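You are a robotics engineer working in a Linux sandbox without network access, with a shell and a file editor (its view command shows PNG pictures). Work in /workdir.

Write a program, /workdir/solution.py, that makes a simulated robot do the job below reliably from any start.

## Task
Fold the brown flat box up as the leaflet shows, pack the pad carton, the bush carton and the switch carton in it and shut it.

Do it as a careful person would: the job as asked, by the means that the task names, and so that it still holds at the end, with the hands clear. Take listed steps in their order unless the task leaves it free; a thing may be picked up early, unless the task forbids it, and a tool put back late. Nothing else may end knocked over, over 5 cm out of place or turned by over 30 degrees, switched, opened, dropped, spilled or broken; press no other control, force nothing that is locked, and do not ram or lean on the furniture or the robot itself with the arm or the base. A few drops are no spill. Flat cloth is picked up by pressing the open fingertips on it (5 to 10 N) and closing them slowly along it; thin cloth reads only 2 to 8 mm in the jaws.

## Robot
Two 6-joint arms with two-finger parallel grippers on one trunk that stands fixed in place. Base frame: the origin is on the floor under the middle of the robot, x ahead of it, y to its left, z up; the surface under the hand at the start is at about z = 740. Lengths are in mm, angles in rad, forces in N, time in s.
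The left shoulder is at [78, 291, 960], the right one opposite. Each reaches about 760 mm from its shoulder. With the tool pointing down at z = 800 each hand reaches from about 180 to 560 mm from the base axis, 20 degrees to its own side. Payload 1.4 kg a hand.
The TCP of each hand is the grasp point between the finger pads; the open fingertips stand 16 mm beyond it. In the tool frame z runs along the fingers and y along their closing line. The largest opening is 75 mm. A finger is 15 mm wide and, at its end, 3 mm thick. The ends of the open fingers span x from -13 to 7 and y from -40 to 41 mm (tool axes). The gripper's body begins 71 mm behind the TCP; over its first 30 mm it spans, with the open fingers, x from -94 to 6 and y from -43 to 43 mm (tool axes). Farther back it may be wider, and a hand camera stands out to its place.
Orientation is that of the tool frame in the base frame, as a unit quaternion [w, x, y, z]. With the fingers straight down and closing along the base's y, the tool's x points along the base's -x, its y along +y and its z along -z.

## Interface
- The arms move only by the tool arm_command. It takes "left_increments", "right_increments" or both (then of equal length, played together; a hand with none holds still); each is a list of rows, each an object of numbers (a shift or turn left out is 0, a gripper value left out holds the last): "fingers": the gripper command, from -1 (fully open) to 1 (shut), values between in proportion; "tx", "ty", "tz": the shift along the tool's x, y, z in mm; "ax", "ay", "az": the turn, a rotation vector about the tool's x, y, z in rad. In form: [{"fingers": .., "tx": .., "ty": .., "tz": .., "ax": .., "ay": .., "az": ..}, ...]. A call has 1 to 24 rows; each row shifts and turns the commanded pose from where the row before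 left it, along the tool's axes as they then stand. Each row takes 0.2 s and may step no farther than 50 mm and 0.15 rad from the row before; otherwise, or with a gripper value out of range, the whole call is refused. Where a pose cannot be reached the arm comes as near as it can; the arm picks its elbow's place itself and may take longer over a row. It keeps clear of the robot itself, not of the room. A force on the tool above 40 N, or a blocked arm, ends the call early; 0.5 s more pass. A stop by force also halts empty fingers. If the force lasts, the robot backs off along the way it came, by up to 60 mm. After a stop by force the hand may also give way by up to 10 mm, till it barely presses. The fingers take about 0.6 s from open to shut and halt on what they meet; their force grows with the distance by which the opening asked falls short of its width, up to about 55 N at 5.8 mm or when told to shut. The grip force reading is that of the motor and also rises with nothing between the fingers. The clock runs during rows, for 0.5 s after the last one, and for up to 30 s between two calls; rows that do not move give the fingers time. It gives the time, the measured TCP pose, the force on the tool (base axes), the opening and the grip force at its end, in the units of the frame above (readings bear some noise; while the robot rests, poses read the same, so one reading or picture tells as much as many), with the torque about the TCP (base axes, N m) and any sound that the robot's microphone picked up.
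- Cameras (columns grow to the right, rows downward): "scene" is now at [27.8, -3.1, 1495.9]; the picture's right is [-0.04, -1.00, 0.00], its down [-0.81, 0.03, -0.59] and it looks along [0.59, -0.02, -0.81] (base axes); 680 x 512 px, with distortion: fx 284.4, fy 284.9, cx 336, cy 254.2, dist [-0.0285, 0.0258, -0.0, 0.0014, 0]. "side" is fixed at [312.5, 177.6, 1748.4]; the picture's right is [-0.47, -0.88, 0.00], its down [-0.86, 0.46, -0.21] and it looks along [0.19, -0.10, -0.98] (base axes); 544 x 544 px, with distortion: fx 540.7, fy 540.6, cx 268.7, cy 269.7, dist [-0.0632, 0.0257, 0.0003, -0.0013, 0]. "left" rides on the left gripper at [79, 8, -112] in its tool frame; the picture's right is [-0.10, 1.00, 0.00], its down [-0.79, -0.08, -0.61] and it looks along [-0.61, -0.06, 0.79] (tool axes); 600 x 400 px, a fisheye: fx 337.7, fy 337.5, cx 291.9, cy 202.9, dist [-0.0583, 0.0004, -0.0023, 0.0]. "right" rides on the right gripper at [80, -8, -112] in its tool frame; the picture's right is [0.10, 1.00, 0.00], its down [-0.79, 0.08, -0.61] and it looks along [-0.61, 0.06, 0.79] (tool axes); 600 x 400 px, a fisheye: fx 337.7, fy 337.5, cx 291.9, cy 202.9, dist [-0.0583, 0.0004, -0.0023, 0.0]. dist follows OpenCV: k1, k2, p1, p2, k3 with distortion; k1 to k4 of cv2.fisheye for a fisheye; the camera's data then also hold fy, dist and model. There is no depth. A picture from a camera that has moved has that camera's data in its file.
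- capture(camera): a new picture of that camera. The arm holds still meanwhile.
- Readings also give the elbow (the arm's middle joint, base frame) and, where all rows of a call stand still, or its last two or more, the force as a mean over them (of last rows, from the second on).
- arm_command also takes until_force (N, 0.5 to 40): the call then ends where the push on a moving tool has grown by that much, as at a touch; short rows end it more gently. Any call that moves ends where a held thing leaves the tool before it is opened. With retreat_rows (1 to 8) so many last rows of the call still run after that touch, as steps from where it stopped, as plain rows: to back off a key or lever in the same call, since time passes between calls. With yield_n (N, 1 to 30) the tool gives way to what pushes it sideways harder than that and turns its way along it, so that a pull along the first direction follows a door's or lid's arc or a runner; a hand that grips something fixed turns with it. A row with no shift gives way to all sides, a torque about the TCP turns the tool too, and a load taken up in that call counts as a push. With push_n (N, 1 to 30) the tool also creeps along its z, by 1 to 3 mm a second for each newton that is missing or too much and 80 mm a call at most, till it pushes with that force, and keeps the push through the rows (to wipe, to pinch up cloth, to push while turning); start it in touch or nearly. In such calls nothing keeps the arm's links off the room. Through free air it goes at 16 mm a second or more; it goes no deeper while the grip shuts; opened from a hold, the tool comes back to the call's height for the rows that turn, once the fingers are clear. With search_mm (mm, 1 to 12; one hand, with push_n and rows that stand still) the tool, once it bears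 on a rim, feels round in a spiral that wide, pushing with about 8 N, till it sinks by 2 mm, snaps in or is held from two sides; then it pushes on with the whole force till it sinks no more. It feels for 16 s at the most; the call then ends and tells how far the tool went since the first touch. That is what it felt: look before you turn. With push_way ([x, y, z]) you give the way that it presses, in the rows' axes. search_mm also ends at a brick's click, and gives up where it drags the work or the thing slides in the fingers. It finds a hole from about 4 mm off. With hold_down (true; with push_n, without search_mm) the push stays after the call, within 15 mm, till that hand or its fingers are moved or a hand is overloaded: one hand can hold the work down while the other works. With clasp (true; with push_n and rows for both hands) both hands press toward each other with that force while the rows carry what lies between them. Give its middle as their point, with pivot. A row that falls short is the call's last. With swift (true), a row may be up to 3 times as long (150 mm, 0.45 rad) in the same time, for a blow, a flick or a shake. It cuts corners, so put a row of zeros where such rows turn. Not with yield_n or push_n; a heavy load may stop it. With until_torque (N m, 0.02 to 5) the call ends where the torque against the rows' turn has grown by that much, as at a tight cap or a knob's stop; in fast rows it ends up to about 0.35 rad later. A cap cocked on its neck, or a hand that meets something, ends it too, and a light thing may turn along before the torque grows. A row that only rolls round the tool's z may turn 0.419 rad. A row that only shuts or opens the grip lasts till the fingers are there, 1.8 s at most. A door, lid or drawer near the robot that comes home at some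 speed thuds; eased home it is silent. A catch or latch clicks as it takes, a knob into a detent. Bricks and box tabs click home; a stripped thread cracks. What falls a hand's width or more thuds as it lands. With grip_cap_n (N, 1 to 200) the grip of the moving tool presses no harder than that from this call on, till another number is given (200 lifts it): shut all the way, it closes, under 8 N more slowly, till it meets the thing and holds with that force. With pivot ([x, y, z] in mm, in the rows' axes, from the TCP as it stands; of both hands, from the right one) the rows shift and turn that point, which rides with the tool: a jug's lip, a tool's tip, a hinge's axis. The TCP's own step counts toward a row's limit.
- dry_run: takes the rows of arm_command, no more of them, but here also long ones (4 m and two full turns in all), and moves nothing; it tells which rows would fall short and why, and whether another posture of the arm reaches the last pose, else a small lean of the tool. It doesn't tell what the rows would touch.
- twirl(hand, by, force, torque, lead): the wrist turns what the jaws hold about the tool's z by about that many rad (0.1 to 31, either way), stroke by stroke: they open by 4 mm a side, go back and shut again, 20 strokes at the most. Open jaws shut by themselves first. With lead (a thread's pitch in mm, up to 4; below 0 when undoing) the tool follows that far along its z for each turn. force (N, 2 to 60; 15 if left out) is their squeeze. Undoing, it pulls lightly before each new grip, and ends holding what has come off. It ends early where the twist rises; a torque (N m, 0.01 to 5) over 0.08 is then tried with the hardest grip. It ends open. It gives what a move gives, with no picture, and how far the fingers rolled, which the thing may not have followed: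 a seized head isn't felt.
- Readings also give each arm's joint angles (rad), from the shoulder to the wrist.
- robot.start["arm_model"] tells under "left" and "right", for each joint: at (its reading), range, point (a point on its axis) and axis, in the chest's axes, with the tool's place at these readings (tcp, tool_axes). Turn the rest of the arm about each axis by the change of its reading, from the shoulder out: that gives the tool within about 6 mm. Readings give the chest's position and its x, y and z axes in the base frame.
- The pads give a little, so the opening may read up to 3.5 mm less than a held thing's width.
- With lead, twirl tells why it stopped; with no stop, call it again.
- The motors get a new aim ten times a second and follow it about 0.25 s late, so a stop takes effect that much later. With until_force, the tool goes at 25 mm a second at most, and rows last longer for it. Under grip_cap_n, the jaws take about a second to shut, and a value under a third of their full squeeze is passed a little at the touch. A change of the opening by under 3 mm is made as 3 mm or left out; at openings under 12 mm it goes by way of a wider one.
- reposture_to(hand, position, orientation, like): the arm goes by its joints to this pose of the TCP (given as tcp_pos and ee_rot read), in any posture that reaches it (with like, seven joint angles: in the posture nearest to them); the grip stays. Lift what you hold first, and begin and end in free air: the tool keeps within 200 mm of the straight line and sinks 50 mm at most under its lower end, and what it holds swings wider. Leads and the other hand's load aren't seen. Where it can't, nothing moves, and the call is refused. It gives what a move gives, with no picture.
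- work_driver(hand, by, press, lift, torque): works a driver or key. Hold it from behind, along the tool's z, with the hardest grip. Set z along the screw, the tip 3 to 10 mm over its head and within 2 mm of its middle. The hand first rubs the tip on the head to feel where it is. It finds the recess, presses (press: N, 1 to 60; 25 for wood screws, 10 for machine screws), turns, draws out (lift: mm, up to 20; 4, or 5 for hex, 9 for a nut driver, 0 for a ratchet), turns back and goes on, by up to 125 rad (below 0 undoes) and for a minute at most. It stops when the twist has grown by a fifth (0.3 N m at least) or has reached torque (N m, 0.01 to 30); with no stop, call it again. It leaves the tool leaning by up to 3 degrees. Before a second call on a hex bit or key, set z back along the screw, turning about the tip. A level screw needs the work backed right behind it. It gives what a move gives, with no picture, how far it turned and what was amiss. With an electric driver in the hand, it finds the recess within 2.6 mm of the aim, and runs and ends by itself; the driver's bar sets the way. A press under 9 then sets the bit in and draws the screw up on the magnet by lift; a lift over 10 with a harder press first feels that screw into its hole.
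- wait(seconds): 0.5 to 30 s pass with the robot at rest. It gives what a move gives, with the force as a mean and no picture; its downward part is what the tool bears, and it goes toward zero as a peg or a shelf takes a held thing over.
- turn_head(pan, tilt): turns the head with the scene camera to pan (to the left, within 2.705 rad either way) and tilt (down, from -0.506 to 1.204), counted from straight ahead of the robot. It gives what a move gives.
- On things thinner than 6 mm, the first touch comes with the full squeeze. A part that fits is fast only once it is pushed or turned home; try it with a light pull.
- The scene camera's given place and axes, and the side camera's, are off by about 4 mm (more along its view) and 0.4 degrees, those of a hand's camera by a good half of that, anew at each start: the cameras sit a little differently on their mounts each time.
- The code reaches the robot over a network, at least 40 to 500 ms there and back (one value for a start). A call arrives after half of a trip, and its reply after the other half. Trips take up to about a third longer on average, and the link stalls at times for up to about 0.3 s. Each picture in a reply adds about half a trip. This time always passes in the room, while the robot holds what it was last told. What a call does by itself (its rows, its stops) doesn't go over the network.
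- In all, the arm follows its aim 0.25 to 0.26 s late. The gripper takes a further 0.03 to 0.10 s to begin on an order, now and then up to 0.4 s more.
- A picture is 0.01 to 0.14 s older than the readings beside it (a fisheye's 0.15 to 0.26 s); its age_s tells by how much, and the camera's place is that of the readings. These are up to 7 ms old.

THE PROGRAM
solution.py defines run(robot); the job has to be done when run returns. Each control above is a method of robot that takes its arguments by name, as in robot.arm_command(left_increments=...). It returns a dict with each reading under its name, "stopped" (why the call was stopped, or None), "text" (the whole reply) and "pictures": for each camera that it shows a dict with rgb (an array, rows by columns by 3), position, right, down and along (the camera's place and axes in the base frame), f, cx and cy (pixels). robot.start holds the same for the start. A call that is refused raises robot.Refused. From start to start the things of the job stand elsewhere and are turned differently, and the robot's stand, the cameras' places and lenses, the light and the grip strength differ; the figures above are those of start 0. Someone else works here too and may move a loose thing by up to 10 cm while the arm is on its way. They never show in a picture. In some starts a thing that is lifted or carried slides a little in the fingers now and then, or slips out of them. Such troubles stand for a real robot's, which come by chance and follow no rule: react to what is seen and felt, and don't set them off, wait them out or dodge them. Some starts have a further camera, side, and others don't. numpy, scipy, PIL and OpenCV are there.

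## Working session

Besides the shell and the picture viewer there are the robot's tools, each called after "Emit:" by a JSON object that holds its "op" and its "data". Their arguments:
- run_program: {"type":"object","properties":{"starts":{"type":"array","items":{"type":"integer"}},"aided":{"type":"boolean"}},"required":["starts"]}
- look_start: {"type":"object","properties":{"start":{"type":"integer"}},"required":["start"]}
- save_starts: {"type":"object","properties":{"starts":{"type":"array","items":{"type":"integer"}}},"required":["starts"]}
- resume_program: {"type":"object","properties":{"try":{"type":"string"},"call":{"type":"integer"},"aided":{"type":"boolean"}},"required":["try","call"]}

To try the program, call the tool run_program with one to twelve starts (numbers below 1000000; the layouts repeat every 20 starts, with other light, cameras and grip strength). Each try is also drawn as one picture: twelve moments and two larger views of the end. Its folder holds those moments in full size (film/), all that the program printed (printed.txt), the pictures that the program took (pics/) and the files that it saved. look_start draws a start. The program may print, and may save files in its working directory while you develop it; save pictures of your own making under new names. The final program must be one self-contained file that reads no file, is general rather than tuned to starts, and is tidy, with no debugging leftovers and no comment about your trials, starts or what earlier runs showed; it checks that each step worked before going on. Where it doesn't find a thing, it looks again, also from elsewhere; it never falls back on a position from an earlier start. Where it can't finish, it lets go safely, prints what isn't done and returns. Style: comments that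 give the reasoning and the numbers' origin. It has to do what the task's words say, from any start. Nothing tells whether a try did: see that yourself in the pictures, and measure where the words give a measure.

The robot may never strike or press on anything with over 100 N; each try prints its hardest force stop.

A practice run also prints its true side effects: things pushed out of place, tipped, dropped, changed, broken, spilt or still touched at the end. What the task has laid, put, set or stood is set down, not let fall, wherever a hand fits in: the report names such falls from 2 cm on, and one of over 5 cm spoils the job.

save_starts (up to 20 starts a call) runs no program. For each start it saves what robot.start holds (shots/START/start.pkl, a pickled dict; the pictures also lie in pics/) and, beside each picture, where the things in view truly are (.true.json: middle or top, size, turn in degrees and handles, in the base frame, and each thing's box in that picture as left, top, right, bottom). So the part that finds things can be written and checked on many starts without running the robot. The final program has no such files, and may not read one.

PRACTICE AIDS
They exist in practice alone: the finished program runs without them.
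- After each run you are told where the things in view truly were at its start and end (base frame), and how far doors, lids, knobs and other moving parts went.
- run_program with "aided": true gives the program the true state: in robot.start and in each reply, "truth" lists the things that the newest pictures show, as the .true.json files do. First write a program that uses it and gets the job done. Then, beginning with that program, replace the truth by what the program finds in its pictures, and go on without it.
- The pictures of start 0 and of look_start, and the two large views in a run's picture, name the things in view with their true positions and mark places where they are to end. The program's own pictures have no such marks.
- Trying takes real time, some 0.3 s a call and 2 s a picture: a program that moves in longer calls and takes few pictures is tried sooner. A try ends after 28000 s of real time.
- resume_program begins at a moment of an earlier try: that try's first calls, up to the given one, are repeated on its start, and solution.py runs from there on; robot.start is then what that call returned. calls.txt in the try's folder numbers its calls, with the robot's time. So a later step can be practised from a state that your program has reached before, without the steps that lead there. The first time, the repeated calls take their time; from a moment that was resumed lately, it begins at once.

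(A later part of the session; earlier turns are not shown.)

```bash
cd /workdir && cat src/h_moves.py src/f_find.py
```

```text
# ---------------------------------------------------------------- ways of working the card
#
# A crease bends like a spring up to 17 degrees and yields under a steady torque from there on.
# Let go, it keeps about 0.6 of what it was bent beyond those 17, and 5 to 8 degrees more if it was
# held for ten seconds. So a panel that is to stand square has to be folded almost flat.

YIELD_TORQUE = 100.0  # N mm, for a side or the front wall


def springback(top):
    """The angle at which a crease comes to rest after it was folded to top."""
    return 0.585 * (top - 17)


class Crease:
    """One of the base's creases, seen from its end. Angles: 0 lies flat outward, 90 is upright."""

    def __init__(self, cell, x, y, out):
        self.cell, self.spot, self.outward = cell, (x, y, CARD / 2), out

    @property
    def hinge(self):
        return self.cell.at(*self.spot)

    def way(self, angle=0.0):
        return lean(self.cell.way(*self.outward), UP, angle)

    def plane(self, out, up):
        return self.way() * out + UP * up

    def at(self, radius, angle):
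        """A point on the panel's outer face."""
        return self.hinge + radius * self.way(angle) - CARD / 2 * self.way(angle + 90)

    def polar(self, point):
        """The radius and the panel's angle at which its outer face touches a point."""
        out, up = (point - self.hinge) @ self.way(), (point - self.hinge)[2]
        radius = np.hypot(out, up)
        return radius, (np.arctan2(up, out) / DEG + 90) % 360 - 90 + CARD / 2 / radius / DEG

    def hand(self, slant, camera=-AHEAD, pitch=0.0):
        """Tool axes that close across the crease, the hand leaning outward by slant."""
        return hand_axes(self.way(270 - slant), camera - self.way() * (self.way() @ camera), pitch)

    def fingertip(self, axes, opening, outer=True):
        """The inner edge of the outer or the inner finger's end, in the tool's axes."""
        return TIP + (0, np.sign(axes[:, 1] @ self.way()) * (1 if outer else -1) * opening / 2, 0)

    def pad_corner(self, axes, opening):
        """The lowest point of the outer finger's pad."""
        return self.fingertip(axes, opening) + (lowest_corner(axes, 0)[0] if abs(axes[2, 0]) > 0.05 else 1, 0, 1)


class Sweep:
    """Leads a fingertip round a crease.

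    The arm gives by several mm a newton, so what the tip lags tells how much force was missing,
    and that is added for the next step.
    """

    def __init__(self, cell, arm, crease, axes, point, extra):
        self.cell, self.arm, self.crease, self.axes, self.point = cell, arm, crease, axes, point
        self.extra = vec(extra, 0)  # along the arc and along the crease

    def step(self, at, force=None, speed=120, opening=None):
        return Step(at, self.axes, self.point, opening, force, speed)

    def reached(self):
        return self.crease.polar(self.arm.where(self.point))

    def to(self, angle, at, force, gain):
        ways = np.array([self.crease.way(angle + 90), np.cross(UP, self.crease.way())])
        self.cell.go(self.arm, self.step(at, force + self.extra @ ways))
        lag = ways @ (at - self.arm.where(self.point))
        self.extra = self.extra + gain * lag / [self.arm.give(way, self.point) for way in ways]
        return lag[0]


class Hold:
    """A hand that hovers over the card, and then presses it onto the bench with its fingertips."""

    def __init__(self, cell, arm, spot, axes, opening):
        self.cell, self.arm, self.spot = cell, arm, spot
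        self.pose = Step(ZERO, axes, lowest_corner(axes, 0) * (1, 0, 1), opening)
        cell.go(arm, arm.off(self.step(), -90 * axes[:, 2]), self.step(8))

    def step(self, height=0.0, **changes):
        return replace(self.pose, at=self.cell.at(*self.spot, CARD + height), **changes)

    def press(self, force, sideways=ZERO):
        self.cell.go(self.arm, self.step(speed=30), self.step(force=sideways - UP * force, speed=60))

    def leave(self):
        self.cell.go(self.arm, self.step(speed=60), self.step(15, speed=60),
                     self.arm.off(self.step(), -90 * self.pose.axes[:, 2]))


def stance(cell, heading, pitch):
    """Axes of an upright hand whose camera is so many degrees round from straight ahead."""
    return hand_axes(-UP, rot(UP * cell.mirror * heading * DEG) @ AHEAD, pitch)


def lowest_corner(axes, opening):
    corners = np.array([(x, y * (opening / 2 + wall), 16)
                        for x in (-5, 7) for wall in (0, 2.5) for y in (1, -1)])
    return corners[(corners @ axes[2]).argmin()]


def touch_bench(cell, arm, step, opening):
    """Sets a fingertip on the bench, whose height is known, and so corrects the arm's own."""
    cell.go(arm, replace(step, at=step.at + UP * 4, speed=40),
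            replace(step, at=step.at - UP * 2, force=-UP * 2, speed=20))
    corner, errors = lowest_corner(step.axes, opening), arm.errors(arm.joints)
    row = (errors[:3] - skew(arm.pose()[1] @ corner) @ errors[3:])[2:]
    height = arm.where(corner)[2] - TABLE + 0.05 * arm.felt[2]
    cell.belief.measure(ARMS[arm.name], row, row @ cell.belief.mean[ARMS[arm.name]] - height, 0.4)


def flick(cell, crease, axes, opening, width, push, angles, hold):
    """Lifts a flat panel, which no finger gets under, by the friction of a pad on its cut edge.

    The fingertip slides along the bench against the edge, pushes toward the crease and takes the
    edge up through the angles. It leaves the panel sprung back to a gap that a finger fits in.
    """
    arm, out = cell.front, crease.way()
    corner, point = lowest_corner(axes, opening), crease.pad_corner(axes, opening)
    sweep = Sweep(cell, arm, crease, axes, point, 1)

    def edge(beyond=0.0, height=0.0):
        return crease.at(width + beyond, 0) + UP * ((point - corner) @ axes[2] + height)

    cell.go(arm, arm.off(sweep.step(edge(6), opening=opening), UP * 70), sweep.step(edge(6, 12)))
    cell.look(arm)
    touch_bench(cell, arm, sweep.step(edge(5)), opening)
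    hold.press(17, out * max(push - 4, 0) / 2)
    cell.go(arm, sweep.step(edge(), -out * 5 - UP * 3, 20), sweep.step(edge(0, -2), -out * 4 - UP * 5, 20),
            sweep.step(edge(), -out * push - UP * 2, 20))
    for angle in angles:
        lift = YIELD_TORQUE * min(angle / 17, 1) / width
        force = lift * crease.way(angle + 90) - push * crease.way(angle)
        for _ in range(3):
            if sweep.to(angle, crease.at(width, angle), force, (0.8, 0.4)) < (7, 3)[angle == angles[-1]]:
                break
    # Let go at once, the edge would snap off the pad. So it is led back down as the push eases.
    rest = springback(angles[-1]) - 1
    half = (angles[-1] + rest) / 2
    force = 0.7 * (YIELD_TORQUE / width * crease.way(half + 90) - push * crease.way(half))
    cell.go(arm, sweep.step(crease.at(width, half), force, 200),
            sweep.step(crease.at(width, rest), -0.3 * push * crease.way(rest), 200),
            sweep.step(crease.at(width + 8, rest), speed=60))
    return rest


def roll_over(cell, arm, name, root, out, along, radius, top, seconds, pitches=(0,)):
    """Takes an ear or a wing between the fingers and folds it to top by rolling the hand.

    root is the point of the crease that the fingertips are level with, out the way from there into
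    the flat panel and along the way on along the crease, toward the hand.
    """
    def frame():
        shift, axes = cell.belief.shape().frames[PANELS[name][0]]
        return shift + axes @ vec(*root, 0), axes @ vec(*out, 0), axes @ vec(*along, 0), axes[:, 2]

    def step(angle, opening, back=0.0, roll=None, speed=100):
        axes = hand_axes(-crease, side * lean(flat, inward, angle if roll is None else roll), pitch)
        return Step(centre + radius * lean(flat, inward, angle) + back * crease, axes, TIP, opening, None, speed)

    centre, flat, crease, inward = frame()
    start = cell.belief.angle(name)
    # The wrist may not roll all the way. It then starts part way round and the shutting jaws
    # bring the panel there.
    choices = []
    for side, pitch in itertools.product((1, -1), pitches):
        angles = list(itertools.takewhile(lambda angle: arm.margin(step(angle, 0).at, step(angle, 0).axes) > 0.14,
                                          range(top, int(start) - 10, -8)))
        if angles:
            choices.append((max(angles[-1], start, 0) + abs(pitch) / 2, max(angles[-1], start), side, pitch))
    if not choices:
        raise Trouble(f"the {arm.name} hand cannot roll over {name}")
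    _, first, side, pitch = min(choices)
    middle, opening = (start + first) / 2, min(75, 46 + 0.7 * (first - start))
    cell.go(arm, arm.off(step(middle, opening, roll=first), crease * 70))
    cell.look(arm)
    centre, flat, crease, inward = frame()
    cell.go(arm, step(middle, opening, roll=first, speed=80), step(first, 30, speed=40), *[step(first, 16)] * 2)
    cell.grip(arm, step(first, 0), 200, 1)
    cell.go(arm, *[step(angle, 0) for angle in np.linspace(first, top, 14)[1:]])
    cell.pause(seconds)
    held, rest = arm.opening > 1, springback(top) + 2
    cell.go(arm, *[step(angle, 0) for angle in np.linspace(top, rest, 6)[1:]], *[step(rest, 30)] * 2,
            step(rest, 30, 30), arm.off(step(rest, 30), crease * 70))
    cell.belief.expect(name, 88, 5)
    if not held:
        raise Trouble(f"{name} slipped out of the fingers")
    cell.look(arm)


def drag_spots(cell, goal):
    """For each arm a spot on the flat ends of the blank that it can press all the way to the goal."""
    def fits(arm, spot):
        ends = [drag_step(arm, place, spot).at for place in (cell.belief.mean[:3], goal)]
        return all(at[0] > max(cell.bench_edge + 15, 250) and 240 < np.linalg.norm((at - arm.foot)[:2]) < 530
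                   for at in ends)

    # Far apart, the two fingers turn the blank best.
    lines = {cell.front: (-155, -100, -40), cell.back: (275, 225, 170)}
    spots = {arm: next((spot[::-1] for spot in itertools.product(ys, (0, 40, -40, 70, -70))
                        if fits(arm, spot[::-1])), None) for arm, ys in lines.items()}
    return {arm: spot for arm, spot in spots.items() if spot}


def drag_step(arm, place, spot, shift=ZERO, **changes):
    at = vec(*place[:2], TABLE + CARD) + rot(UP * place[2]) @ vec(*spot, 0)
    tilt = np.clip((np.linalg.norm((at - arm.foot)[:2]) - 430) / 4.3, 0, 30)  # upright, it reaches 485 mm
    return Step(at + shift, arm.easy_axes(at, tilt, 30), **changes)


def drag(cell, goal):
    """Slides the blank under both hands' fingertips. Their pads grip it better than the bench does."""
    spots, press = drag_spots(cell, goal), -9 * UP
    if not spots:
        raise Trouble("the blank is out of reach")

    def each(steps):
        cell.move({arm: steps(arm) for arm in spots})

    def step(arm, share, shift=ZERO, **changes):
        return drag_step(arm, start + change * share, spots[arm], shift, **changes)

    start, change = cell.belief.mean[:3].copy(), 0
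    each(lambda arm: [step(arm, 0, UP * 100, opening=0, speed=FAST)])
    cell.look(next(iter(spots)))
    start = cell.belief.mean[:3].copy()
    change = np.r_[goal[:2] - start[:2], wrap(goal[2] - start[2])]
    each(lambda arm: [step(arm, 0, UP * 12), step(arm, 0, speed=30), step(arm, 0, force=press, speed=60)])
    landed = {arm: (arm.where() - step(arm, 0).at) * (1, 1, 0) for arm in spots}
    count = 1 + int(max(np.linalg.norm(step(arm, 1).at - step(arm, 0).at) for arm in spots) / 12)

    def pull(arm, share):
        """Too little for the bench's friction of 0.45, so that the blank never runs past its goal."""
        return 0.35 * 9 * unit(step(arm, share).at - step(arm, share - 1 / count).at + 1e-6)

    each(lambda arm: [step(arm, share, landed[arm], force=press + pull(arm, share), speed=70)
                      for share in np.arange(1, count + 1) / count])
    pulls = {arm: pull(arm, 1) for arm in spots}
    for _ in range(4):
        short = {arm: (step(arm, 1, landed[arm]).at - arm.where()) * (1, 1, 0) for arm in spots}
        if max(map(np.linalg.norm, short.values())) < 4:
            break
        pulls = {arm: pulls[arm] + short[arm] / 8 for arm in spots}  # the arms give 8 mm a newton
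        each(lambda arm: [step(arm, 1, landed[arm], force=press + pulls[arm], speed=20)])
    end = {arm: (arm.where() - step(arm, 1).at) * (1, 1, 0) for arm in spots}
    each(lambda arm: [step(arm, 1, end[arm], force=press), step(arm, 1, end[arm], speed=60),
                      step(arm, 1, end[arm] + UP * 15, speed=60), step(arm, 1, UP * 130)])
    cell.belief.mean[:3] = start + change
    cell.belief.shaken(10, 3)


def lies_at(cell, goal, shift, turn):
    place = cell.belief.mean[:3]
    return np.linalg.norm(place[:2] - goal[:2]) < shift and abs(wrap(place[2] - goal[2])) < turn * DEG


def bring(cell, goal):
    """Drags the blank till it lies within 10 mm and 3 degrees of the goal."""
    for _ in range(4):
        if lies_at(cell, goal, 10, 3):
            return
        drag(cell, goal)
        if not all([cell.fit(cell.picture(arm.name), arm) for arm in cell.arms]):
            cell.park()
            cell.survey()
    if not lies_at(cell, goal, 15, 5):
        raise Trouble("the blank does not follow the fingers")


# ---------------------------------------------------------------- finding things on the bench

class View:
    """A picture laid onto a level plane, in colours relative to the bench's own.

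    Row i, column j shows the place corner + step * (i, j).
    """

    def __init__(self, picture, height, corner=(60.0, -720.0), shape=(180, 360), step=4.0):
        self.eye, self.height, self.corner, self.step = picture.position, height, vec(*corner), step
        self.places = self.corner + step * np.moveaxis(np.indices(shape), 0, -1)
        pixels = picture.project(np.dstack([self.places, np.full(shape, height)])).astype("f4")
        rgb = cv2.remap(picture.rgb, pixels, None, cv2.INTER_LINEAR).astype("f4")
        # Of the bright part of the view, the bench is the widest stretch and less brown than card.
        light, brown = rgb.mean(-1), (rgb[..., 0] - rgb[..., 2]) / (rgb.sum(-1) + 10)
        bright = light > 0.65 * np.percentile(light, 90)
        rgb /= np.median(rgb[bright & (brown < np.percentile(brown[bright], 20) + 0.04)], 0)
        self.light = rgb.mean(-1)
        self.red, self.green, self.blue = np.moveaxis(rgb, -1, 0) / (rgb.sum(-1) + 0.05)
        brown = self.red - self.blue
        self.card = (brown > 0.08) & (brown < 0.35) & (self.light > 0.5)
        self.bench = (np.abs(brown) < 0.05) & (self.light > 0.6)

    def cells(self, points):
        """Where points of the room appear, as OpenCV's column and row in sixteenths."""
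        rays = points - self.eye
        places = self.eye[:2] + rays[:, :2] * (self.height - self.eye[2]) / rays[:, 2:]
        return ((places - self.corner)[:, ::-1] / self.step * 16).round().astype("i4")

    def mask(self, solids):
        mask = np.zeros(self.light.shape, "u1")
        for corners in solids:
            cv2.fillConvexPoly(mask, cv2.convexHull(self.cells(corners)), 1, shift=4)
        return mask

    def match(self, evidence, solids, band):
        """The shift at which solids cover most evidence and a band of mm around them least."""
        mask = self.mask(solids)
        around = cv2.dilate(mask, np.ones((1 + 2 * int(band / self.step),) * 2))
        column, row, width, height = cv2.boundingRect(around)
        template = (2.0 * mask - around)[row:row + height, column:column + width].astype("f4")
        evidence = np.pad(evidence, ((height // 2,) * 2, (width // 2,) * 2)).astype("f4")
        score = cv2.matchTemplate(evidence, template, cv2.TM_CCORR) / np.abs(template).sum()
        best = np.unravel_index(score.argmax(), score.shape)
        return score[best], (vec(*best) - (row + height // 2, column + width // 2)) * self.step


def find_box(picture, angles):
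    """The place and turn of the box, folded to these angles, and the share of it that matches."""
    view = View(picture, TABLE + CARD)
    evidence = view.card * 1.0 - view.bench
    middle, found = view.places.mean((0, 1)), []
    for yaw in np.arange(0, 360, 3) * DEG:
        score, shift = view.match(evidence, Shape(np.r_[middle, yaw, angles]).panels(), 16)
        found.append((score, *(middle + shift), yaw))
    return vec(*max(found)[1:]), max(found)[0]


def find_bench_edge(picture):
    """The x from which on the bench is seen. The robot's own table hides any edge nearer than 190."""
    view = View(picture, TABLE)
    top = cv2.morphologyEx((view.bench | view.card).astype("u1"), cv2.MORPH_OPEN, np.ones((15, 1)))
    ahead = np.abs(view.places[0, :, 1]) < 450
    return float(np.median(view.places[top.argmax(0), 0, 0][ahead]))


# Length, width and height, measured in rectified pictures like the blank.
CARTONS = {"pad": (74, 54, 17), "bush": (60, 32, 20), "switch": (64, 30, 22)}


def carton_evidence(view, name):
    """From 1 where the view has this carton's colour to -1 where it has another; 0 on black."""
    if name == "bush":
        level = view.green - view.blue - np.abs(view.red - view.green) / 2 - 0.085  # yellow, not brown
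    elif name == "switch":
        level = view.blue - view.red - 0.07
    else:
        # White is told from the grey bench by the light nearby, as shade falls on both alike.
        window = (1 + 2 * int(70 / view.step),) * 2
        weight = (view.bench & (view.light < 1.12)) + 1e-3 * (view.light > 0.6) + 1e-6
        nearby = np.minimum(cv2.blur(view.light * weight, window) / cv2.blur(weight, window), 1.08)
        level = np.minimum(view.light / nearby - 1.1, 0.11 - np.abs(view.red - view.blue))
    evidence = np.clip(level / 0.04, -1, 1) * ((level > 0) | (view.light > 0.45))
    # A patch longer than any carton is the leaflet or an arm. Print leaves gaps of up to 14 mm.
    _, labels, boxes, _ = cv2.connectedComponentsWithStats((evidence > 0.3).astype("u1"))
    evidence[(boxes[labels, 2:4].max(-1) * view.step > 125) & (labels > 0)] = -1
    return cv2.morphologyEx(evidence, cv2.MORPH_CLOSE, np.ones((1 + 2 * int(7 / view.step),) * 2))


def find_carton(picture, name, near=None, floor=TABLE):
    """A carton's place and turn, anywhere on the bench or within 130 mm of near; else None."""
    size = vec(*CARTONS[name])
    window = ((110.0, -680.0), (220, 454), 3.0) if near is None else (near[:2] - 130, (174, 174), 1.5)
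    view = View(picture, floor + size[2], *window)
    evidence = carton_evidence(view, name)
    # The white carton's shaded sides are as grey as the bench, so only its top counts.
    levels = (1,) if name == "pad" else (0, 1)
    corners = np.array([(x, y, z) for x in (-0.5, 0.5) for y in (-0.5, 0.5) for z in levels]) * size

    def solid(place):
        return [corners @ rot(UP * place[2]).T + (*place[:2], floor)]

    middle, found = view.places.mean((0, 1)), []
    for yaw in np.arange(0, 180, 10) * DEG:
        score, shift = view.match(evidence, solid([*middle, yaw]), 15)
        found.append((score, *(middle + shift), yaw))
    place = vec(*max(found)[1:])
    for stride in (4, 4, 2, 2, 1, 1):
        for way in np.diag([1, 1, 2 * DEG]) * stride:
            place = max((place, place - way, place + way),
                        key=lambda trial: (view.mask(solid(trial)) * evidence).sum())
    return place if max(found)[0] > 0.7 else None
```

```bash
cd /workdir && cat src/i_fold.py
```

```text
# ---------------------------------------------------------------- folding the tray

def work_places(cell):
    """Where the flat blank lies for its far side, its near side, the ears and front, and the back.

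    Both arms reach its middle at about 370. The far side has to stay clear of the leaflet, the
    near side's edge (152 from the middle) has to lie on the bench, and so has most of the base.
    """
    edge = cell.bench_edge
    return {"far": cell.place(max(335, edge + 75), 30), "near": cell.place(max(385, edge + 170), 30),
            "front": cell.place(368), "back": cell.place(385, 0, 15)}


def require(cell, name, least):
    if cell.belief.angle(name) < least:
        raise Trouble(f"{name} stands at {cell.belief.angle(name):.0f} degrees only")


def overfold_side(cell, sweep, start, top):
    """Takes a side from start up and over to top, holds it there and lets it come back upright."""
    arm, crease = sweep.arm, sweep.crease
    depth = min(12, crease.at(51, start)[2] - TABLE - 1.5)

    def on_pad(angle):
        return crease.at(51, angle) + sweep.axes[:, 2] * np.interp(angle, (25, 70), (depth, 14))

    def push(angle):
        """The pad's friction lets its push on the edge point 25 degrees above level at the most."""
        rise = 25 - 0.4 * max(0, angle - 30)
        lever = np.interp(angle, (65, 80), (51, 45)) * np.sin((angle + rise) * DEG)
        return 0.9 * YIELD_TORQUE / lever * crease.way(180 - rise)

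    cell.go(arm, sweep.step(on_pad(start) + crease.way() * 7, speed=60), sweep.step(on_pad(start), push(start), 40))
    for angle in (30, 48, 66, 84):
        if angle > start:
            sweep.to(angle, on_pad(angle), push(angle), (0.6, 0))
    radius = np.clip(sweep.reached()[0], 30, 38)

    def tip(angle, torque, turn=90):
        return crease.at(radius, angle), crease.way(angle + turn) * torque / radius

    for angle in (102, 120, 137):
        sweep.to(angle, *tip(angle, 0.95 * YIELD_TORQUE), (0.6, 0))
    # From 136 degrees on the ears meet the flat walls and bend back, which takes ever more torque.
    for torque in range(220, 660, 70):
        angle = max(angle + 0.7, sweep.reached()[1] + 1)
        cell.go(arm, sweep.step(*tip(angle, torque, 100)))
        if sweep.reached()[1] > top:
            break
    cell.pause(12)
    cell.go(arm, sweep.step(*tip(angle, YIELD_TORQUE)),
            *[sweep.step(*tip(back, YIELD_TORQUE * max(0, back - 90) / 60), 100) for back in (135, 119, 103, 88, 72)],
            sweep.step(crease.at(35, 70) + crease.plane(5, 50)))


def fold_side(cell, which):
    """The back hand holds the base down in line with the push, and the front hand folds."""
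    near, arm = which == "near", cell.front
    sx = cell.mirror if near else -cell.mirror
    name = ("side", sx)
    bring(cell, work_places(cell)[which])
    cell.park(arm)
    hold = Hold(cell, cell.back, (-40 * sx, 47), stance(cell, 95 if near else 110, 16), 50)
    crease = Crease(cell, 101.5 * sx, -28, (sx, 0))
    # Pitched, the hand's body stays on its own arm's side of the holding hand.
    axes, start = crease.hand(6, cell.way(0, -1), -30), cell.belief.angle(name)
    sweep = Sweep(cell, arm, crease, axes, crease.pad_corner(axes, 50), 0.5)
    if start < 9:
        start = flick(cell, Crease(cell, 101.5 * sx, 15 if near else -25, (sx, 0)), axes, 50, 50.9,
                      9 if near else 7, (10, 23, 38), hold)
        cell.go(arm, sweep.step(crease.at(60, start)))
    else:
        cell.go(arm, arm.off(sweep.step(crease.at(58, start), opening=50), UP * 70))
        cell.look(arm)
        hold.press(17, crease.way() * 2)
    overfold_side(cell, sweep, start, 148 if start < 60 else 152)
    hold.leave()
    cell.belief.expect(name, 87, 5)
    for sy in (1, -1):
        cell.belief.expect(("ear", sx, sy), -30, 15)
    cell.belief.shaken(5, 1)
    for arm in cell.arms:
        cell.look(arm)
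    # A side that leans out holds its ears up under the inner wall, which then cannot go down.
    require(cell, name, 84)


def fold_ears(cell, sy):
    """Each arm folds the two ears at its own end, while the other holds the blank's other end."""
    arm = cell.back if sy > 0 else cell.front
    bring(cell, work_places(cell)["front"])
    cell.park(arm)
    hold = Hold(cell, cell.other(arm), (0, -160 if sy > 0 else 200), stance(cell, 180 + 80 * sy, 12), 70)
    hold.press(15)
    for sx in (cell.mirror, -cell.mirror):
        name = ("ear", sx, sy)
        # An ear that stands out by 8 degrees or more jams the wall that is raised against it.
        for seconds in (6, 15):
            if cell.belief.angle(name) < 85:
                roll_over(cell, arm, name, (131.5 * sx, 68 * sy), (0, sy), (sx, 0), 41, 166, seconds, (0, -10, 10))
        require(cell, name, 82)
    hold.leave()
    cell.park(arm)


# The front wall is rolled over the ears by the two fingers as a fork. Each row gives the hand's
# slant, the opening, and the force outward and upward that the creases then need.
# First the inner fingertip (at so many mm out and up from the crease) bends the inner wall down:
BEND = [(0, 84, 20, 4, -2, 0), (-10, 84, 25, 44, -3, -1), (-20, 75, 30, 46, -3, -3), (-24, 63, 35, 44, -1, -5),
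        (-23, 52, 35, 38, 0, -8)]
# Then the hand rights itself about the outer fingertip, which keeps the front wall upright:
PIVOT = [(37, 45, -3, -7), (30, 42, -3, -6), (23, 39, -4, -5), (12, 34, -5, -4), (0, 29, -6, -3)]
# Last it tips the wall inward by its top edge, so that the tabs clear the floor, and pinches:
PINCH = [(-8, 30, -5, -1), (-15, 32, -4, 0), (-15, 26, -4, 0), (-15, 21, -4, 0), (-15, 15, -4, 0),
         (-8, 12, -4, -2), (0, 9, -4, -4), (0, 13, -4, -5), (0, 16, -4, -5)]


def roll_front(cell, crease, start):
    def step(out, up, slant, opening, force_out=0.0, force_up=0.0, outer=False, depth=0.0):
        axes = crease.hand(slant)
        return Step(crease.hinge + crease.plane(out, up), axes, crease.fingertip(axes, opening, outer) - UP * depth,
                    opening, crease.plane(force_out, force_up), 60 if outer else 100)

    def lift(angle, force=0.0, gap=0.0):
        """The flat strip's edge lies on the back of the shut fingers, 22 mm above their end."""
        cos, sin = np.cos(angle * DEG), np.sin(angle * DEG)
        return step(106 * cos + 0.5 + gap, 106 * sin - 20.7, 20, 4, -force * sin, force * cos)

    arm = cell.front
    cell.go(arm, step(112, 80, 10, 40), lift(start + 20, gap=30), lift(start, gap=10))
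    cell.go(arm, lift(start), *[lift(*row) for row in ((35, 0.8), (50, 1.3), (65, 1.5), (80, 1.6)) if row[0] > start])
    # One call for each row, as the fingers need the time to follow.
    for row in BEND:
        cell.go(arm, step(*row))
    for row in PIVOT:
        cell.go(arm, step(CARD / 2, 23, *row, outer=True))
    for row in PINCH:
        cell.go(arm, step(CARD / 2, 52.5, *row, outer=True, depth=31))
    cell.go(arm, *[step(10, 21, 0, 30, outer=True)] * 2, step(10, 90, 0, 30, outer=True))


def fold_front(cell):
    arm, crease = cell.front, Crease(cell, 0, -71.5, (0, -1))
    bring(cell, work_places(cell)["front"])
    hold = Hold(cell, cell.back, (0, 30), cell.back.easy_axes(cell.at(0, 30), 22, -62), 0)
    start = cell.belief.angle("front")
    if start < 14:
        # Front wall, top and inner wall rise as one strip, as the innermost crease takes most torque.
        start = flick(cell, crease, crease.hand(6), 40, 105.5, 4, (6, 14, 24, 32, 40, 48, 55), hold) - 3
    else:
        hold.press(16)
    cell.clicks = 0
    roll_front(cell, crease, start)
    hold.leave()
    for name in ("front", "top", "inner"):
        cell.belief.expect(name, 90, 3)
    cell.park(cell.back)
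    if not cell.clicks:
        handle = Handle(cell)
        handle.press()
        handle.let_go()
    if not cell.clicks:
        raise Trouble("the tabs have not clicked home")


# ---------------------------------------------------------------- folding the lid

class Handle:
    """The front hand holds the box by its doubled front wall, to move it and to hold it down."""

    def __init__(self, cell):
        self.cell, self.arm = cell, cell.front
        cell.go(self.arm, self.arm.off(self.step(opening=40), UP * 80))
        cell.look(self.arm)
        cell.go(self.arm, self.step(speed=80))
        cell.grip(self.arm, self.step(), 25, 5)
        self.pose = self.step()

    def step(self, **changes):
        """Toward the far side, the hand leaves the near side to its camera and clears the plate."""
        cell = self.cell
        return Step(cell.at(-55 * cell.mirror, -67.9, 24), hand_axes(-UP, cell.way(cell.mirror, 0)), **changes)

    def moved(self, turn, pivot, shift=ZERO, **changes):
        return Step(pivot + turn @ (self.pose.at - pivot) + shift, turn @ self.pose.axes, **changes)

    def press(self):
        self.cell.go(self.arm, replace(self.pose, speed=30), replace(self.pose, force=-UP * 8, speed=60))

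    def carry(self, goal):
        belief, middle = self.cell.belief, self.cell.at(0, 0)
        end = self.moved(rot(UP * wrap(goal[2] - belief.mean[2])), middle, vec(*goal[:2], TABLE) - middle)
        self.cell.go(self.arm, replace(self.pose, speed=60), replace(self.pose, at=self.pose.at + UP * 8, speed=60),
                     replace(end, at=end.at + UP * 8, speed=100))
        self.pose, belief.mean[:3] = end, goal
        belief.shaken(4, 2)
        self.press()
        if self.arm.opening < 5:
            raise Trouble("the box slipped out of the fingers")

    def let_go(self):
        self.cell.go(self.arm, replace(self.pose, speed=60), *[replace(self.pose, opening=30)] * 2,
                     self.arm.off(self.pose, UP * 70))
        self.cell.belief.shaken(2, 1)


class Lid(Crease):
    """The back wall, the lid and its flap as a chain. Their angles all count from the level."""

    def __init__(self, cell):
        super().__init__(cell, 0, 71.5, (0, 1))

    def angles(self):
        return np.cumsum([self.cell.belief.angle(name) for name in ("back", "lid", "flap")])

    def expect(self, *angles):
        for name, angle in zip(("back", "lid", "flap"), np.diff(np.r_[0, angles])):
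            self.cell.belief.expect(name, angle, 6)

    def along(self, back, lid, length=133.0):
        return self.hinge + 51 * self.way(back) + length * self.way(lid)

    def by_flap(self, back, lid, flap, opening=0, pull=0.0, lift=0.0, out=18.0, shift=ZERO):
        """The back hand on the flap. It comes from 28 degrees nearer, as its wrist needs that."""
        near = self.cell.way(self.cell.mirror, 0)
        return Step(self.along(back, lid) + out * self.way(flap) + shift,
                    hand_axes(-lean(self.way(flap), near, 28), near), TIP, opening,
                    pull * self.way(lid) + lift * self.way(lid + 90), 100)

    def take_flap(self, *angles, shift=ZERO):
        arm = self.cell.back
        self.cell.go(arm, replace(self.by_flap(*angles, 70, out=90, shift=shift), speed=FAST),
                     self.by_flap(*angles, 70, shift=shift), self.by_flap(*angles, 20, shift=shift))
        self.cell.grip(arm, self.by_flap(*angles, shift=shift), 200, 1)

    def leave_flap(self, *angles):
        arm = self.cell.back
        held = arm.opening > 1
        self.cell.go(arm, self.by_flap(*angles), *[self.by_flap(*angles, 35)] * 2, self.by_flap(*angles, 35, out=80))
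        self.expect(*angles)
        self.cell.look(arm)
        self.cell.park(arm)
        if not held:
            raise Trouble("the flap slipped out of the fingers")


def raise_back(cell, handle):
    """Tips the box onto its front edge, which lifts the flap off the bench into the other hand."""
    handle.carry(work_places(cell)["back"])
    lid, arm, pivot = Lid(cell), cell.back, cell.at(0, -73)
    cell.fit(cell.picture("scene"))

    def tipped(angle):
        turn = rot(cell.way(1, 0) * angle * DEG)
        return handle.moved(turn, pivot, speed=100), pivot + turn @ (lid.hinge - pivot) - lid.hinge

    cell.go(cell.front, *[tipped(angle)[0] for angle in (0, 8, 16, 24, 32)])
    # Under their own weight the back wall and the lid sag by 4 and 2 degrees.
    lid.take_flap(28, 26, 31, shift=tipped(32)[1])
    cell.move({cell.front: [tipped(angle)[0] for angle in (24, 16, 8, 0)],
               arm: [lid.by_flap(28, 30, 31, shift=tipped(angle)[1]) for angle in (24, 16, 8, 0)]})
    handle.press()
    cell.go(arm, *[lid.by_flap(back, back + 9, back + 3, pull=1.5, lift=0.8) for back in (35, 48, 60, 72, 82, 90)])
    cell.pause(3)
    # With the lid kept upright, pushing it down swings the back wall out and so folds the lid's crease.
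    cell.go(arm, *[lid.by_flap(back, 100, 94, pull=pull, lift=1)
                   for back, pull in ((75, 0), (60, -1), (45, -2.5), (28, -4))])
    cell.pause(3)
    cell.go(arm, lid.by_flap(33, 88, 88, pull=-2))
    lid.leave_flap(39, 73, 73)
    require(cell, "back", 25)


def fold_wings(cell, handle):
    """The box is turned so that the back hand reaches each wing along its crease."""
    for sx, place in ((cell.mirror, cell.place(388, 98, -21)), (-cell.mirror, cell.place(380, 100, -33))):
        name = ("wing", sx)
        for seconds in (10, 20):
            if cell.belief.angle(name) < 85:
                handle.carry(place)
                roll_over(cell, cell.back, name, (97 * sx, 224), (sx, 0), (0, 1), 31, 168, seconds)
        # A wing that stands out would land on the side wall instead of going in behind it.
        require(cell, name, 82)
    cell.park(cell.back)


def fold_flap(cell, handle):
    """The lid is lowered while the hand rolls the flap over, as the wrist cannot follow it otherwise."""
    handle.carry(cell.place(395, 0, 18))
    cell.fit(cell.picture("scene"))
    lid, arm = Lid(cell), cell.back
    start, top = lid.angles(), vec(20, 32, 160)
    rest = vec(start[0] - 5, start[1] - 18, start[1] - 18 + springback(top[2] - top[1]) + 2)
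    lid.take_flap(*start)
    cell.go(arm, *[lid.by_flap(*start + (top - start) * share, lift=-1.2 * share) for share in np.arange(1, 9) / 8])
    cell.pause(5)
    cell.go(arm, *[lid.by_flap(*angles) for angles in np.linspace(top, rest, 5)[1:]])
    lid.leave_flap(*rest)
    require(cell, "flap", 55)


def fold_lid(cell):
    handle = Handle(cell)
    if cell.belief.angle("back") < 25:
        raise_back(cell, handle)
    fold_wings(cell, handle)
    if cell.belief.angle("flap") < 55:
        fold_flap(cell, handle)
    handle.carry(packing_place(cell))
    handle.let_go()
    cell.park(cell.front)


def packing_place(cell):
    """Within both arms' reach with upright hands, and wholly on the bench."""
    return cell.place(max(368, cell.bench_edge + 110))
```

```bash
cd /workdir && cat src/j_pack.py src/k_shut.py src/z_main.py; cat dev/y1.py
```

```text
# ---------------------------------------------------------------- the cartons

# The cartons' places along the box. Between them and to the walls is room for an opened finger.
SLOTS = {"pad": 0, "bush": -58, "switch": 58}


def locate(cell, name):
    """A carton's place and turn, from the head, else from the hands held over the bench."""
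    for at in (PARKED, WIDE):
        cell.park(at=at)
        place = find_carton(cell.survey(), name)
        if place is not None:
            return place
    for arm, y in itertools.product(cell.arms, (450, 250)):
        cell.go(arm, arm.above(vec(380, y * arm.side, 960), opening=75))
        picture = cell.picture(arm.name)
        cell.fit(picture, arm)
        cell.park(arm)
        place = find_carton(picture, name)
        if place is not None:
            return place
    raise Trouble(f"the {name} carton is not in view")


def plan_grasp(arm, name, place, goal, yaws, slants):
    """The least tilted hand that reaches a carton both at its place and, at one of the yaws, at goal.

    Gives the tool's axes at both. Beyond the pitches here the hand's body or camera meets the bench.
    """
    at, tilts = vec(*place[:2], TABLE + 4), itertools.product((0, -10, 10, -20, 20, -30, -40), slants)
    for pitch, slant in sorted(tilts, key=lambda tilt: abs(tilt[0]) + 2 * abs(tilt[1])):
        for sign in (1, -1):
            along = rot(UP * place[2]) @ AHEAD * sign
            axes = rot(along * slant * DEG) @ hand_axes(-UP, along, pitch)
            if arm.margin(at, axes) > 0.12:
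                for yaw in yaws:
                    turned = rot(UP * (yaw - place[2])) @ axes
                    if arm.margin(goal, turned) > 0.12:
                        return axes, turned
    return None


def carry_carton(cell, arm, name, place, goal, yaws, height, slants=(0,)):
    """Takes a carton by its long faces and sets it down at goal, lifted by height on the way."""
    width = CARTONS[name][1]
    # The hand looks from right above. If the carton is elsewhere by then, it follows and looks again.
    for _ in range(4):
        grasp = plan_grasp(arm, name, place, goal, yaws, slants)
        if grasp is None:
            raise Trouble(f"the {name} carton is out of reach")
        take = Step(vec(*place[:2], TABLE + 4), grasp[0], opening=75)
        cell.go(arm, arm.off(take, UP * 130), arm.off(take, UP * 60))
        picture = cell.picture(arm.name)
        cell.fit(picture, arm)
        before, place = place, find_carton(picture, name, place)
        if place is None:
            raise Trouble(f"the {name} carton is not under the hand")
        turn = wrap(2 * (place[2] - before[2])) / 2
        place[2] = before[2] + turn
        if np.linalg.norm(place[:2] - before[:2]) < 25 and abs(turn) < 15 * DEG:
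            break
    take = Step(vec(*place[:2], TABLE + 4), rot(UP * turn) @ grasp[0], speed=60)
    put = Step(goal + UP * 4.5, grasp[1], speed=60)
    cell.go(arm, arm.off(take, UP * 28, opening=min(75, width + 30), speed=150), take)
    cell.grip(arm, take, 20, width - 8)
    cell.go(arm, arm.off(take, UP * 15, speed=60), arm.off(take, UP * height, speed=150),
            arm.off(put, UP * height, speed=180), arm.off(put, UP * min(height, 55), speed=150))
    if arm.opening < width - 8:
        raise Trouble(f"the {name} carton slipped out of the fingers")
    cell.go(arm, replace(put, at=put.at + UP * 6), replace(put, force=-UP, speed=20))
    cell.go(arm, *[replace(put, opening=width + 10)] * 3, arm.off(put, UP * 60, speed=80), arm.off(put, UP * 200))


def nearer_arm(cell, place):
    return cell.left if place[1] > 0 else cell.right


def slot(cell, name):
    """Where a carton goes in the box, and the two yaws at which it lies across the box there."""
    yaw = cell.belief.mean[2]
    return cell.at(SLOTS[name] * cell.mirror, 3, CARD), (yaw + 90 * DEG, yaw - 90 * DEG)


def set_aside(cell, name, place, taken):
    """Moves a carton to the nearest free bench that an upright hand reaches well."""
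    arm = nearer_arm(cell, place)
    cell.park(at=WIDE)
    view = View(cell.survey(), TABLE)
    way = np.linalg.norm(view.places - place[:2], axis=-1)
    bench = cv2.morphologyEx((view.bench | view.card | (way < 60)).astype("u1"), cv2.MORPH_CLOSE, np.ones((3, 3)))
    clear = cv2.distanceTransform(bench, cv2.DIST_L2, 5) * view.step
    apart = cv2.distanceTransform(1 - view.mask(taken), cv2.DIST_L2, 5) * view.step
    reach = np.linalg.norm(view.places - arm.foot[:2], axis=-1)
    # Room is worth far more than a short way. With 60 mm of bench and 80 to other things it is enough.
    room = np.minimum(np.minimum(clear - 60, apart - 80), 0)
    merit = np.where((reach > 250) & (reach < 450), 20 * room - way, -np.inf)
    goal = vec(*view.places[np.unravel_index(merit.argmax(), merit.shape)], TABLE)
    yaws = place[2] + vec(0, 30, -30, 60, -60) * DEG
    carry_carton(cell, arm, name, place, goal, yaws, 35, (0, 8, -8, 16, -16, 24, -24))
    cell.park(arm)
    return goal


def outline_at(place):
    return [vec(*place[:2], TABLE) + np.c_[outline, np.zeros(len(outline))] @ rot(UP * place[2]).T
            for _, outline in OUTLINES]


def clear_bench(cell):
    """Sets those cartons aside that lie within 65 mm of the blank's ways."""
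    stops = [cell.belief.mean[:3], *work_places(cell).values()]
    ways = [np.vstack(outline_at(a) + outline_at(b)) for a, b in zip(stops, stops[1:])]
    hulls = [cv2.convexHull(way[:, :2].astype("f4")) for way in ways]
    cell.park(at=WIDE)
    picture = cell.survey()
    places = {name: find_carton(picture, name) for name in CARTONS}
    places = {name: locate(cell, name) if place is None else place for name, place in places.items()}
    for name, place in places.items():
        if max(cv2.pointPolygonTest(hull, place[:2].tolist(), True) for hull in hulls) > -65:
            others = [footprint(other, places[other]) for other in places if other != name]
            places[name] = set_aside(cell, name, place, ways + others)


def footprint(name, place):
    corners = np.array([(x, y, 0) for x in (-0.5, 0.5) for y in (-0.5, 0.5)]) * CARTONS[name]
    return corners @ rot(UP * place[2]).T + (*place[:2], TABLE)


def is_packed(cell, name, place):
    """Whether the carton lies within the walls, with 8 mm to the sides, where the wings go in."""
    corners = (footprint(name, place) - cell.at(0, 0)) @ rot(UP * cell.belief.mean[2])
    return bool((np.abs(corners[:, :2]) < (90, 58)).all())


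def pack(cell, name):
    place = locate(cell, name)
    if is_packed(cell, name, place):
        return
    arm = nearer_arm(cell, place)
    # A slanted hand would hold the carton tilted, so one that lies too far out is first fetched in.
    if plan_grasp(arm, name, place, *slot(cell, name), (0,)) is None:
        picture = cell.survey()
        others = [(other, find_carton(picture, other)) for other in CARTONS if other != name]
        set_aside(cell, name, place, cell.belief.shape().panels() + [footprint(*o) for o in others if o[1] is not None])
        place = locate(cell, name)
    # The front arm only has to clear the 54 mm wall, the back arm the open lid.
    top = max(corners[:, 2].max() for corners in cell.belief.shape().panels()) - TABLE
    carry_carton(cell, arm, name, place, *slot(cell, name), 70 if arm is cell.front else top + 15)
    if not is_packed(cell, name, locate(cell, name)):
        raise Trouble(f"the {name} carton does not lie in its place")


# ---------------------------------------------------------------- shutting the lid

class Shutting(Lid):
    """The two hands' poses while the lid is shut.

    The back wall springs outward. Unless it stands square while the wings go in, they catch on
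    its ears, so the back hand pushes the lid close to their common crease and not at its end.
    """

    def on_lid(self, back, lid, length, slant, opening, push=0.0, gap=0.0):
        """The back hand's inner fingertip on the lid, so far from the back wall."""
        axes, normal = self.hand(slant), self.way(lid + 90)
        return Step(self.along(back, lid, length) - (CARD + gap) * normal, axes,
                    self.fingertip(axes, opening, False), opening, push * normal, 100)

    def on_both(self, push=0.0, inward=0.0):
        """Its outer fingertip also on the back wall, with the lid at 148 degrees."""
        span = self.at(42, 87) - self.on_lid(87, 148, 52, 0, 0).at
        step = self.on_lid(87, 148, 52, np.arctan2(-span[2], span @ self.way()) / DEG, np.linalg.norm(span), push)
        return replace(step, force=step.force - inward * self.way())

    def fence(self, y, z, slant, force=0.0):
        """The front hand's shut fingers, which keep the light box from sliding away."""
        return Step(self.cell.at(0, y, z), self.hand(-slant), TIP, 0, force * self.way(), 80)

    def on_end(self, lid, flap, push=0.0, inward=0.0, gap=0.0, fork=None, speed=60):
        """The front hand's upper fingertip on the lid's end and its lower one on the flap.

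        fork gives the hand's slant and opening instead, where the lower finger is to stay off.
        """
        upper = self.along(89, lid, 111) - (CARD / 2 + gap) * self.way(lid + 90)
        span = upper - (self.along(89, lid) + 25 * self.way(lid + flap) - CARD / 2 * self.way(lid + flap + 90))
        slant, opening = fork or (np.arctan2(span[2], span @ self.way()) / DEG, np.linalg.norm(span))
        axes = self.hand(-slant)
        return Step(upper, axes, self.fingertip(axes, opening), opening,
                    push * self.way(lid + 90) + inward * self.way(), speed)


def shut_lid(cell):
    front, back, lid = cell.front, cell.back, Shutting(cell)

    def both(back_steps, front_steps):
        count = max(len(back_steps), len(front_steps))
        cell.move({arm: steps + steps[-1:] * (count - len(steps))
                   for arm, steps in ((back, back_steps), (front, front_steps))})

    cell.park()
    cell.survey()
    start = lid.angles()[:2]
    under = lid.on_lid(*start, 27, 60, 0, gap=22)
    both([Step(under.at + lid.plane(150, 110), lid.hand(35), opening=0, speed=FAST)],
         [replace(lid.fence(-110, 100, 30), speed=FAST)])
    cell.look(front)
    under = lid.on_lid(*start, 27, 60, 0, gap=22)
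    both([replace(under, at=under.at + lid.plane(70, 20)), under], [lid.fence(-95, 70, 30), lid.fence(-76, 25, 38)])
    # Back wall, lid, place on the lid, slant, opening and push: the lid's crease gives more than the wall's.
    rows = [(*start, 27, 60, 0, 0), (40, 70, 27, 52, 0, 0.8), (55, 88, 27, 42, 0, 1.2), (70, 106, 25, 36, 0, 1.8),
            (82, 120, 23, 34, 40, 2.3), (90, 130, 23, 34, 60, 2.7), (90, 140, 30, 34, 75, 3), (89, 147, 42, 34, 75, 2.7)]
    for row in rows:
        if row[1] >= start[1]:
            both([lid.on_lid(*row)], [lid.fence(-75, 25, 38, min(row[-1], 2))])
    both([replace(lid.on_both(1.2), speed=40)], [lid.fence(-75, 25, 38, 1)])
    cell.go(front, lid.fence(-90, 30, 38), replace(lid.fence(-125, 110, 25), speed=150),
            lid.on_end(150, 70, gap=25, fork=(20, 60), speed=150), lid.on_end(153, 70, 1.5, fork=(20, 60)))
    # At 158 degrees the flap's edge is just above the front wall. It is bent in behind it and led down.
    both([lid.on_both(0, 1)], [lid.on_end(158, 72, 1.8, fork=(20, 50))])
    both([lid.on_both(0, 2.5), lid.on_both(0, 4.5)], [lid.on_end(158, 85, 1.8, 1.5), lid.on_end(158, 106, 1.8, 3.5)])
    cell.go(front, lid.on_end(162, 106, 1.8, 3.5, speed=30), lid.on_end(166, 103, 2, 3.5, speed=30))
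    both([lid.on_both(0, 2.5), lid.on_both(0, 1)],
         [lid.on_end(166, 90, 2.5, 2, fork=(15, 36)), lid.on_end(167, 90, 2.5, fork=(0, 50))])
    for angle, push in ((174, 3), (180, 4), (180, 10)):
        cell.go(front, lid.on_end(angle, 90, push, fork=(0, 50), speed=30))
    cell.pause(5)
    cell.go(back, lid.on_both(), back.off(lid.on_both(), lid.plane(50, 90)))
    cell.go(front, *[lid.on_end(180, 90, gap=gap, fork=(0, 50), speed=speed) for gap, speed in ((0, 30), (10, 10), (130, 100))])
    lid.expect(88, 178, 266)
    cell.park()
    cell.survey()


# ---------------------------------------------------------------- the job

# Places of the left hand, with tilt and roll, that all show the blank and spread over the joints'
# working ranges, so that the arm's errors can be told apart.
SIGHTS = [(260, 130, 880, 0, 0), (330, 170, 830, 15, 80), (400, 40, 820, 20, -30), (300, -60, 830, 20, -90),
          (430, 110, 800, 0, 90), (300, 60, 790, 10, 30), (380, 200, 800, -10, 0)]


def find_blank(cell):
    cell.read(cell.robot.turn_head(pan=0, tilt=0.95))
    cell.park(at=WIDE, opening=75)
    cell.bench_edge = find_bench_edge(cell.survey())
    cell.mirror = 1 if np.cos(cell.belief.mean[2]) < 0 else -1


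def calibrate(cell, arm):
    fits = 0
    for x, y, z, tilt, roll in SIGHTS:
        at = vec(x, y * arm.side + cell.belief.mean[1] / 2, z)
        cell.go(arm, arm.above(at, tilt, roll, 75))
        fits += cell.fit(cell.picture(arm.name), arm)
    cell.park(arm)
    if fits < 4:
        raise Trouble(f"the {arm.name} hand does not see the blank")


def job(cell):
    """The steps in the leaflet's order: what, how, and the creases in doubt if it goes wrong."""
    yield "find the blank", lambda: find_blank(cell), []
    for arm in cell.arms:
        yield f"calibrate the {arm.name} arm", lambda: calibrate(cell, arm), []
    yield "make room", lambda: clear_bench(cell), []
    for which, sx in (("far", -cell.mirror), ("near", cell.mirror)):
        yield f"fold up the {which} side", lambda: fold_side(cell, which), [("side", sx)]
    for which, sy in (("front", -1), ("back", 1)):
        yield f"fold in the {which} ears", lambda: fold_ears(cell, sy), [("ear", 1, sy), ("ear", -1, sy)]
    yield "roll the front wall over", lambda: fold_front(cell), ["front", "top", "inner"]
    yield "fold the lid", lambda: fold_lid(cell), ["back", "lid", "flap", ("wing", 1), ("wing", -1)]
    for name in CARTONS:
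        yield f"pack the {name} carton", lambda: pack(cell, name), []
    yield "shut the lid", lambda: shut_lid(cell), ["back", "lid"]


def attempt(cell, what, work, doubts):
    """Tries a step up to three times, each from what the pictures then show."""
    for again in range(3):
        try:
            if again:
                cell.back_off()
                cell.survey(*[{crease: range(0, 101, 4)} for crease in doubts])
            work()
            return True
        except (Trouble, cell.robot.Refused) as trouble:
            print(f"{what}: {trouble}")
    return False


def run(robot):
    cell = Cell(robot)
    steps = job(cell)
    for what, work, doubts in steps:
        if not attempt(cell, what, work, doubts):
            attempt(cell, "let go", cell.back_off, [])
            print("Not done:", ", ".join([what] + [step[0] for step in steps]))
            return
    print("The box is folded, packed and shut.")
exec(open('/workdir/dev/H.py').read())
def ang(c,k): return c.robot.angles().get(k,np.nan)
def run(robot):
    global CELL
    spy=Spy(robot); spy.pics=0; CELL=c=cell=restore(spy,'087_start19/ck4'); guarded(body,c)
def body(cell):
    c=cell; bring(c,work_places(c)['far']); c.park(); checkpoint(c,'placed'); LOG('placed',c.robot.n)
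    Cell.move=_move
    sx=-1; name=('side',sx); arm=c.front
    hold=Hold(c,c.back,(-40*sx,47),stance(c,110,16),50)
    crease=Crease(c,101.5*sx,-25,(sx,0)); width=50.9; out=crease.way()
    first=True
    for slant,pitch,push,top,wait in((6,-30,7,4,0),(6,-30,7,13,4),(0,-30,7,4,0),(0,-30,9,13,4),(6,-30,4,4,0),(6,-30,9,13,4)):
        axes=crease.hand(slant,c.way(0,-1),pitch); corner,point=lowest_corner(axes,50),crease.pad_corner(axes,50); sweep=Sweep(c,arm,crease,axes,point,1)
        def edge(b=0.,h=0.): return crease.at(width+b,0)+UP*((point-corner)@axes[2]+h)
        def say(w): r,t=sweep.reached(); LOG('  ',w,'r %.1f t %.1f true %.1f'%(r,t,ang(c,name)),'F',(arm.felt@rot(UP*c.belief.mean[2])).round())
        LOG('--',slant,pitch,push,top)
        if first:
            c.go(arm,arm.off(sweep.step(edge(6),opening=50),UP*70),sweep.step(edge(6,12))); c.look(arm); touch_bench(c,arm,sweep.step(edge(5)),50); hold.press(17,out*2); first=False
        else: c.go(arm,sweep.step(edge(6,3),speed=40),sweep.step(edge(5,-2),-UP*2,20))
        say('seat')
        c.go(arm,sweep.step(edge(),-out*min(push,5)-UP*3,20),sweep.step(edge(0,-2),-out*4-UP*5,20),sweep.step(edge(),-out*push-UP*2,20)); say('in')
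        for a in [top/2,top,top,top,top]:
            lag=sweep.to(a,crease.at(width,a),YIELD_TORQUE*min(a/17,1)/width*crease.way(a+90)-push*crease.way(a),(.8,.4)); say('to %.0f'%a)
            if a==top and lag<1.5: break
        for k in range(wait): c.pause(2); say('wait')
        if sweep.reached()[0]<40:
            c.go(arm,sweep.step(crease.at(20,0)+UP*30),sweep.step(edge(8,30))); continue
        c.go(arm,sweep.step(crease.at(width,3),-.6*push*out,200)); say('ease')
        c.go(arm,sweep.step(crease.at(width,3),-.25*push*out,200)); say('ease')
        c.go(arm,sweep.step(crease.at(width+8,3),speed=60)); say('off')
```

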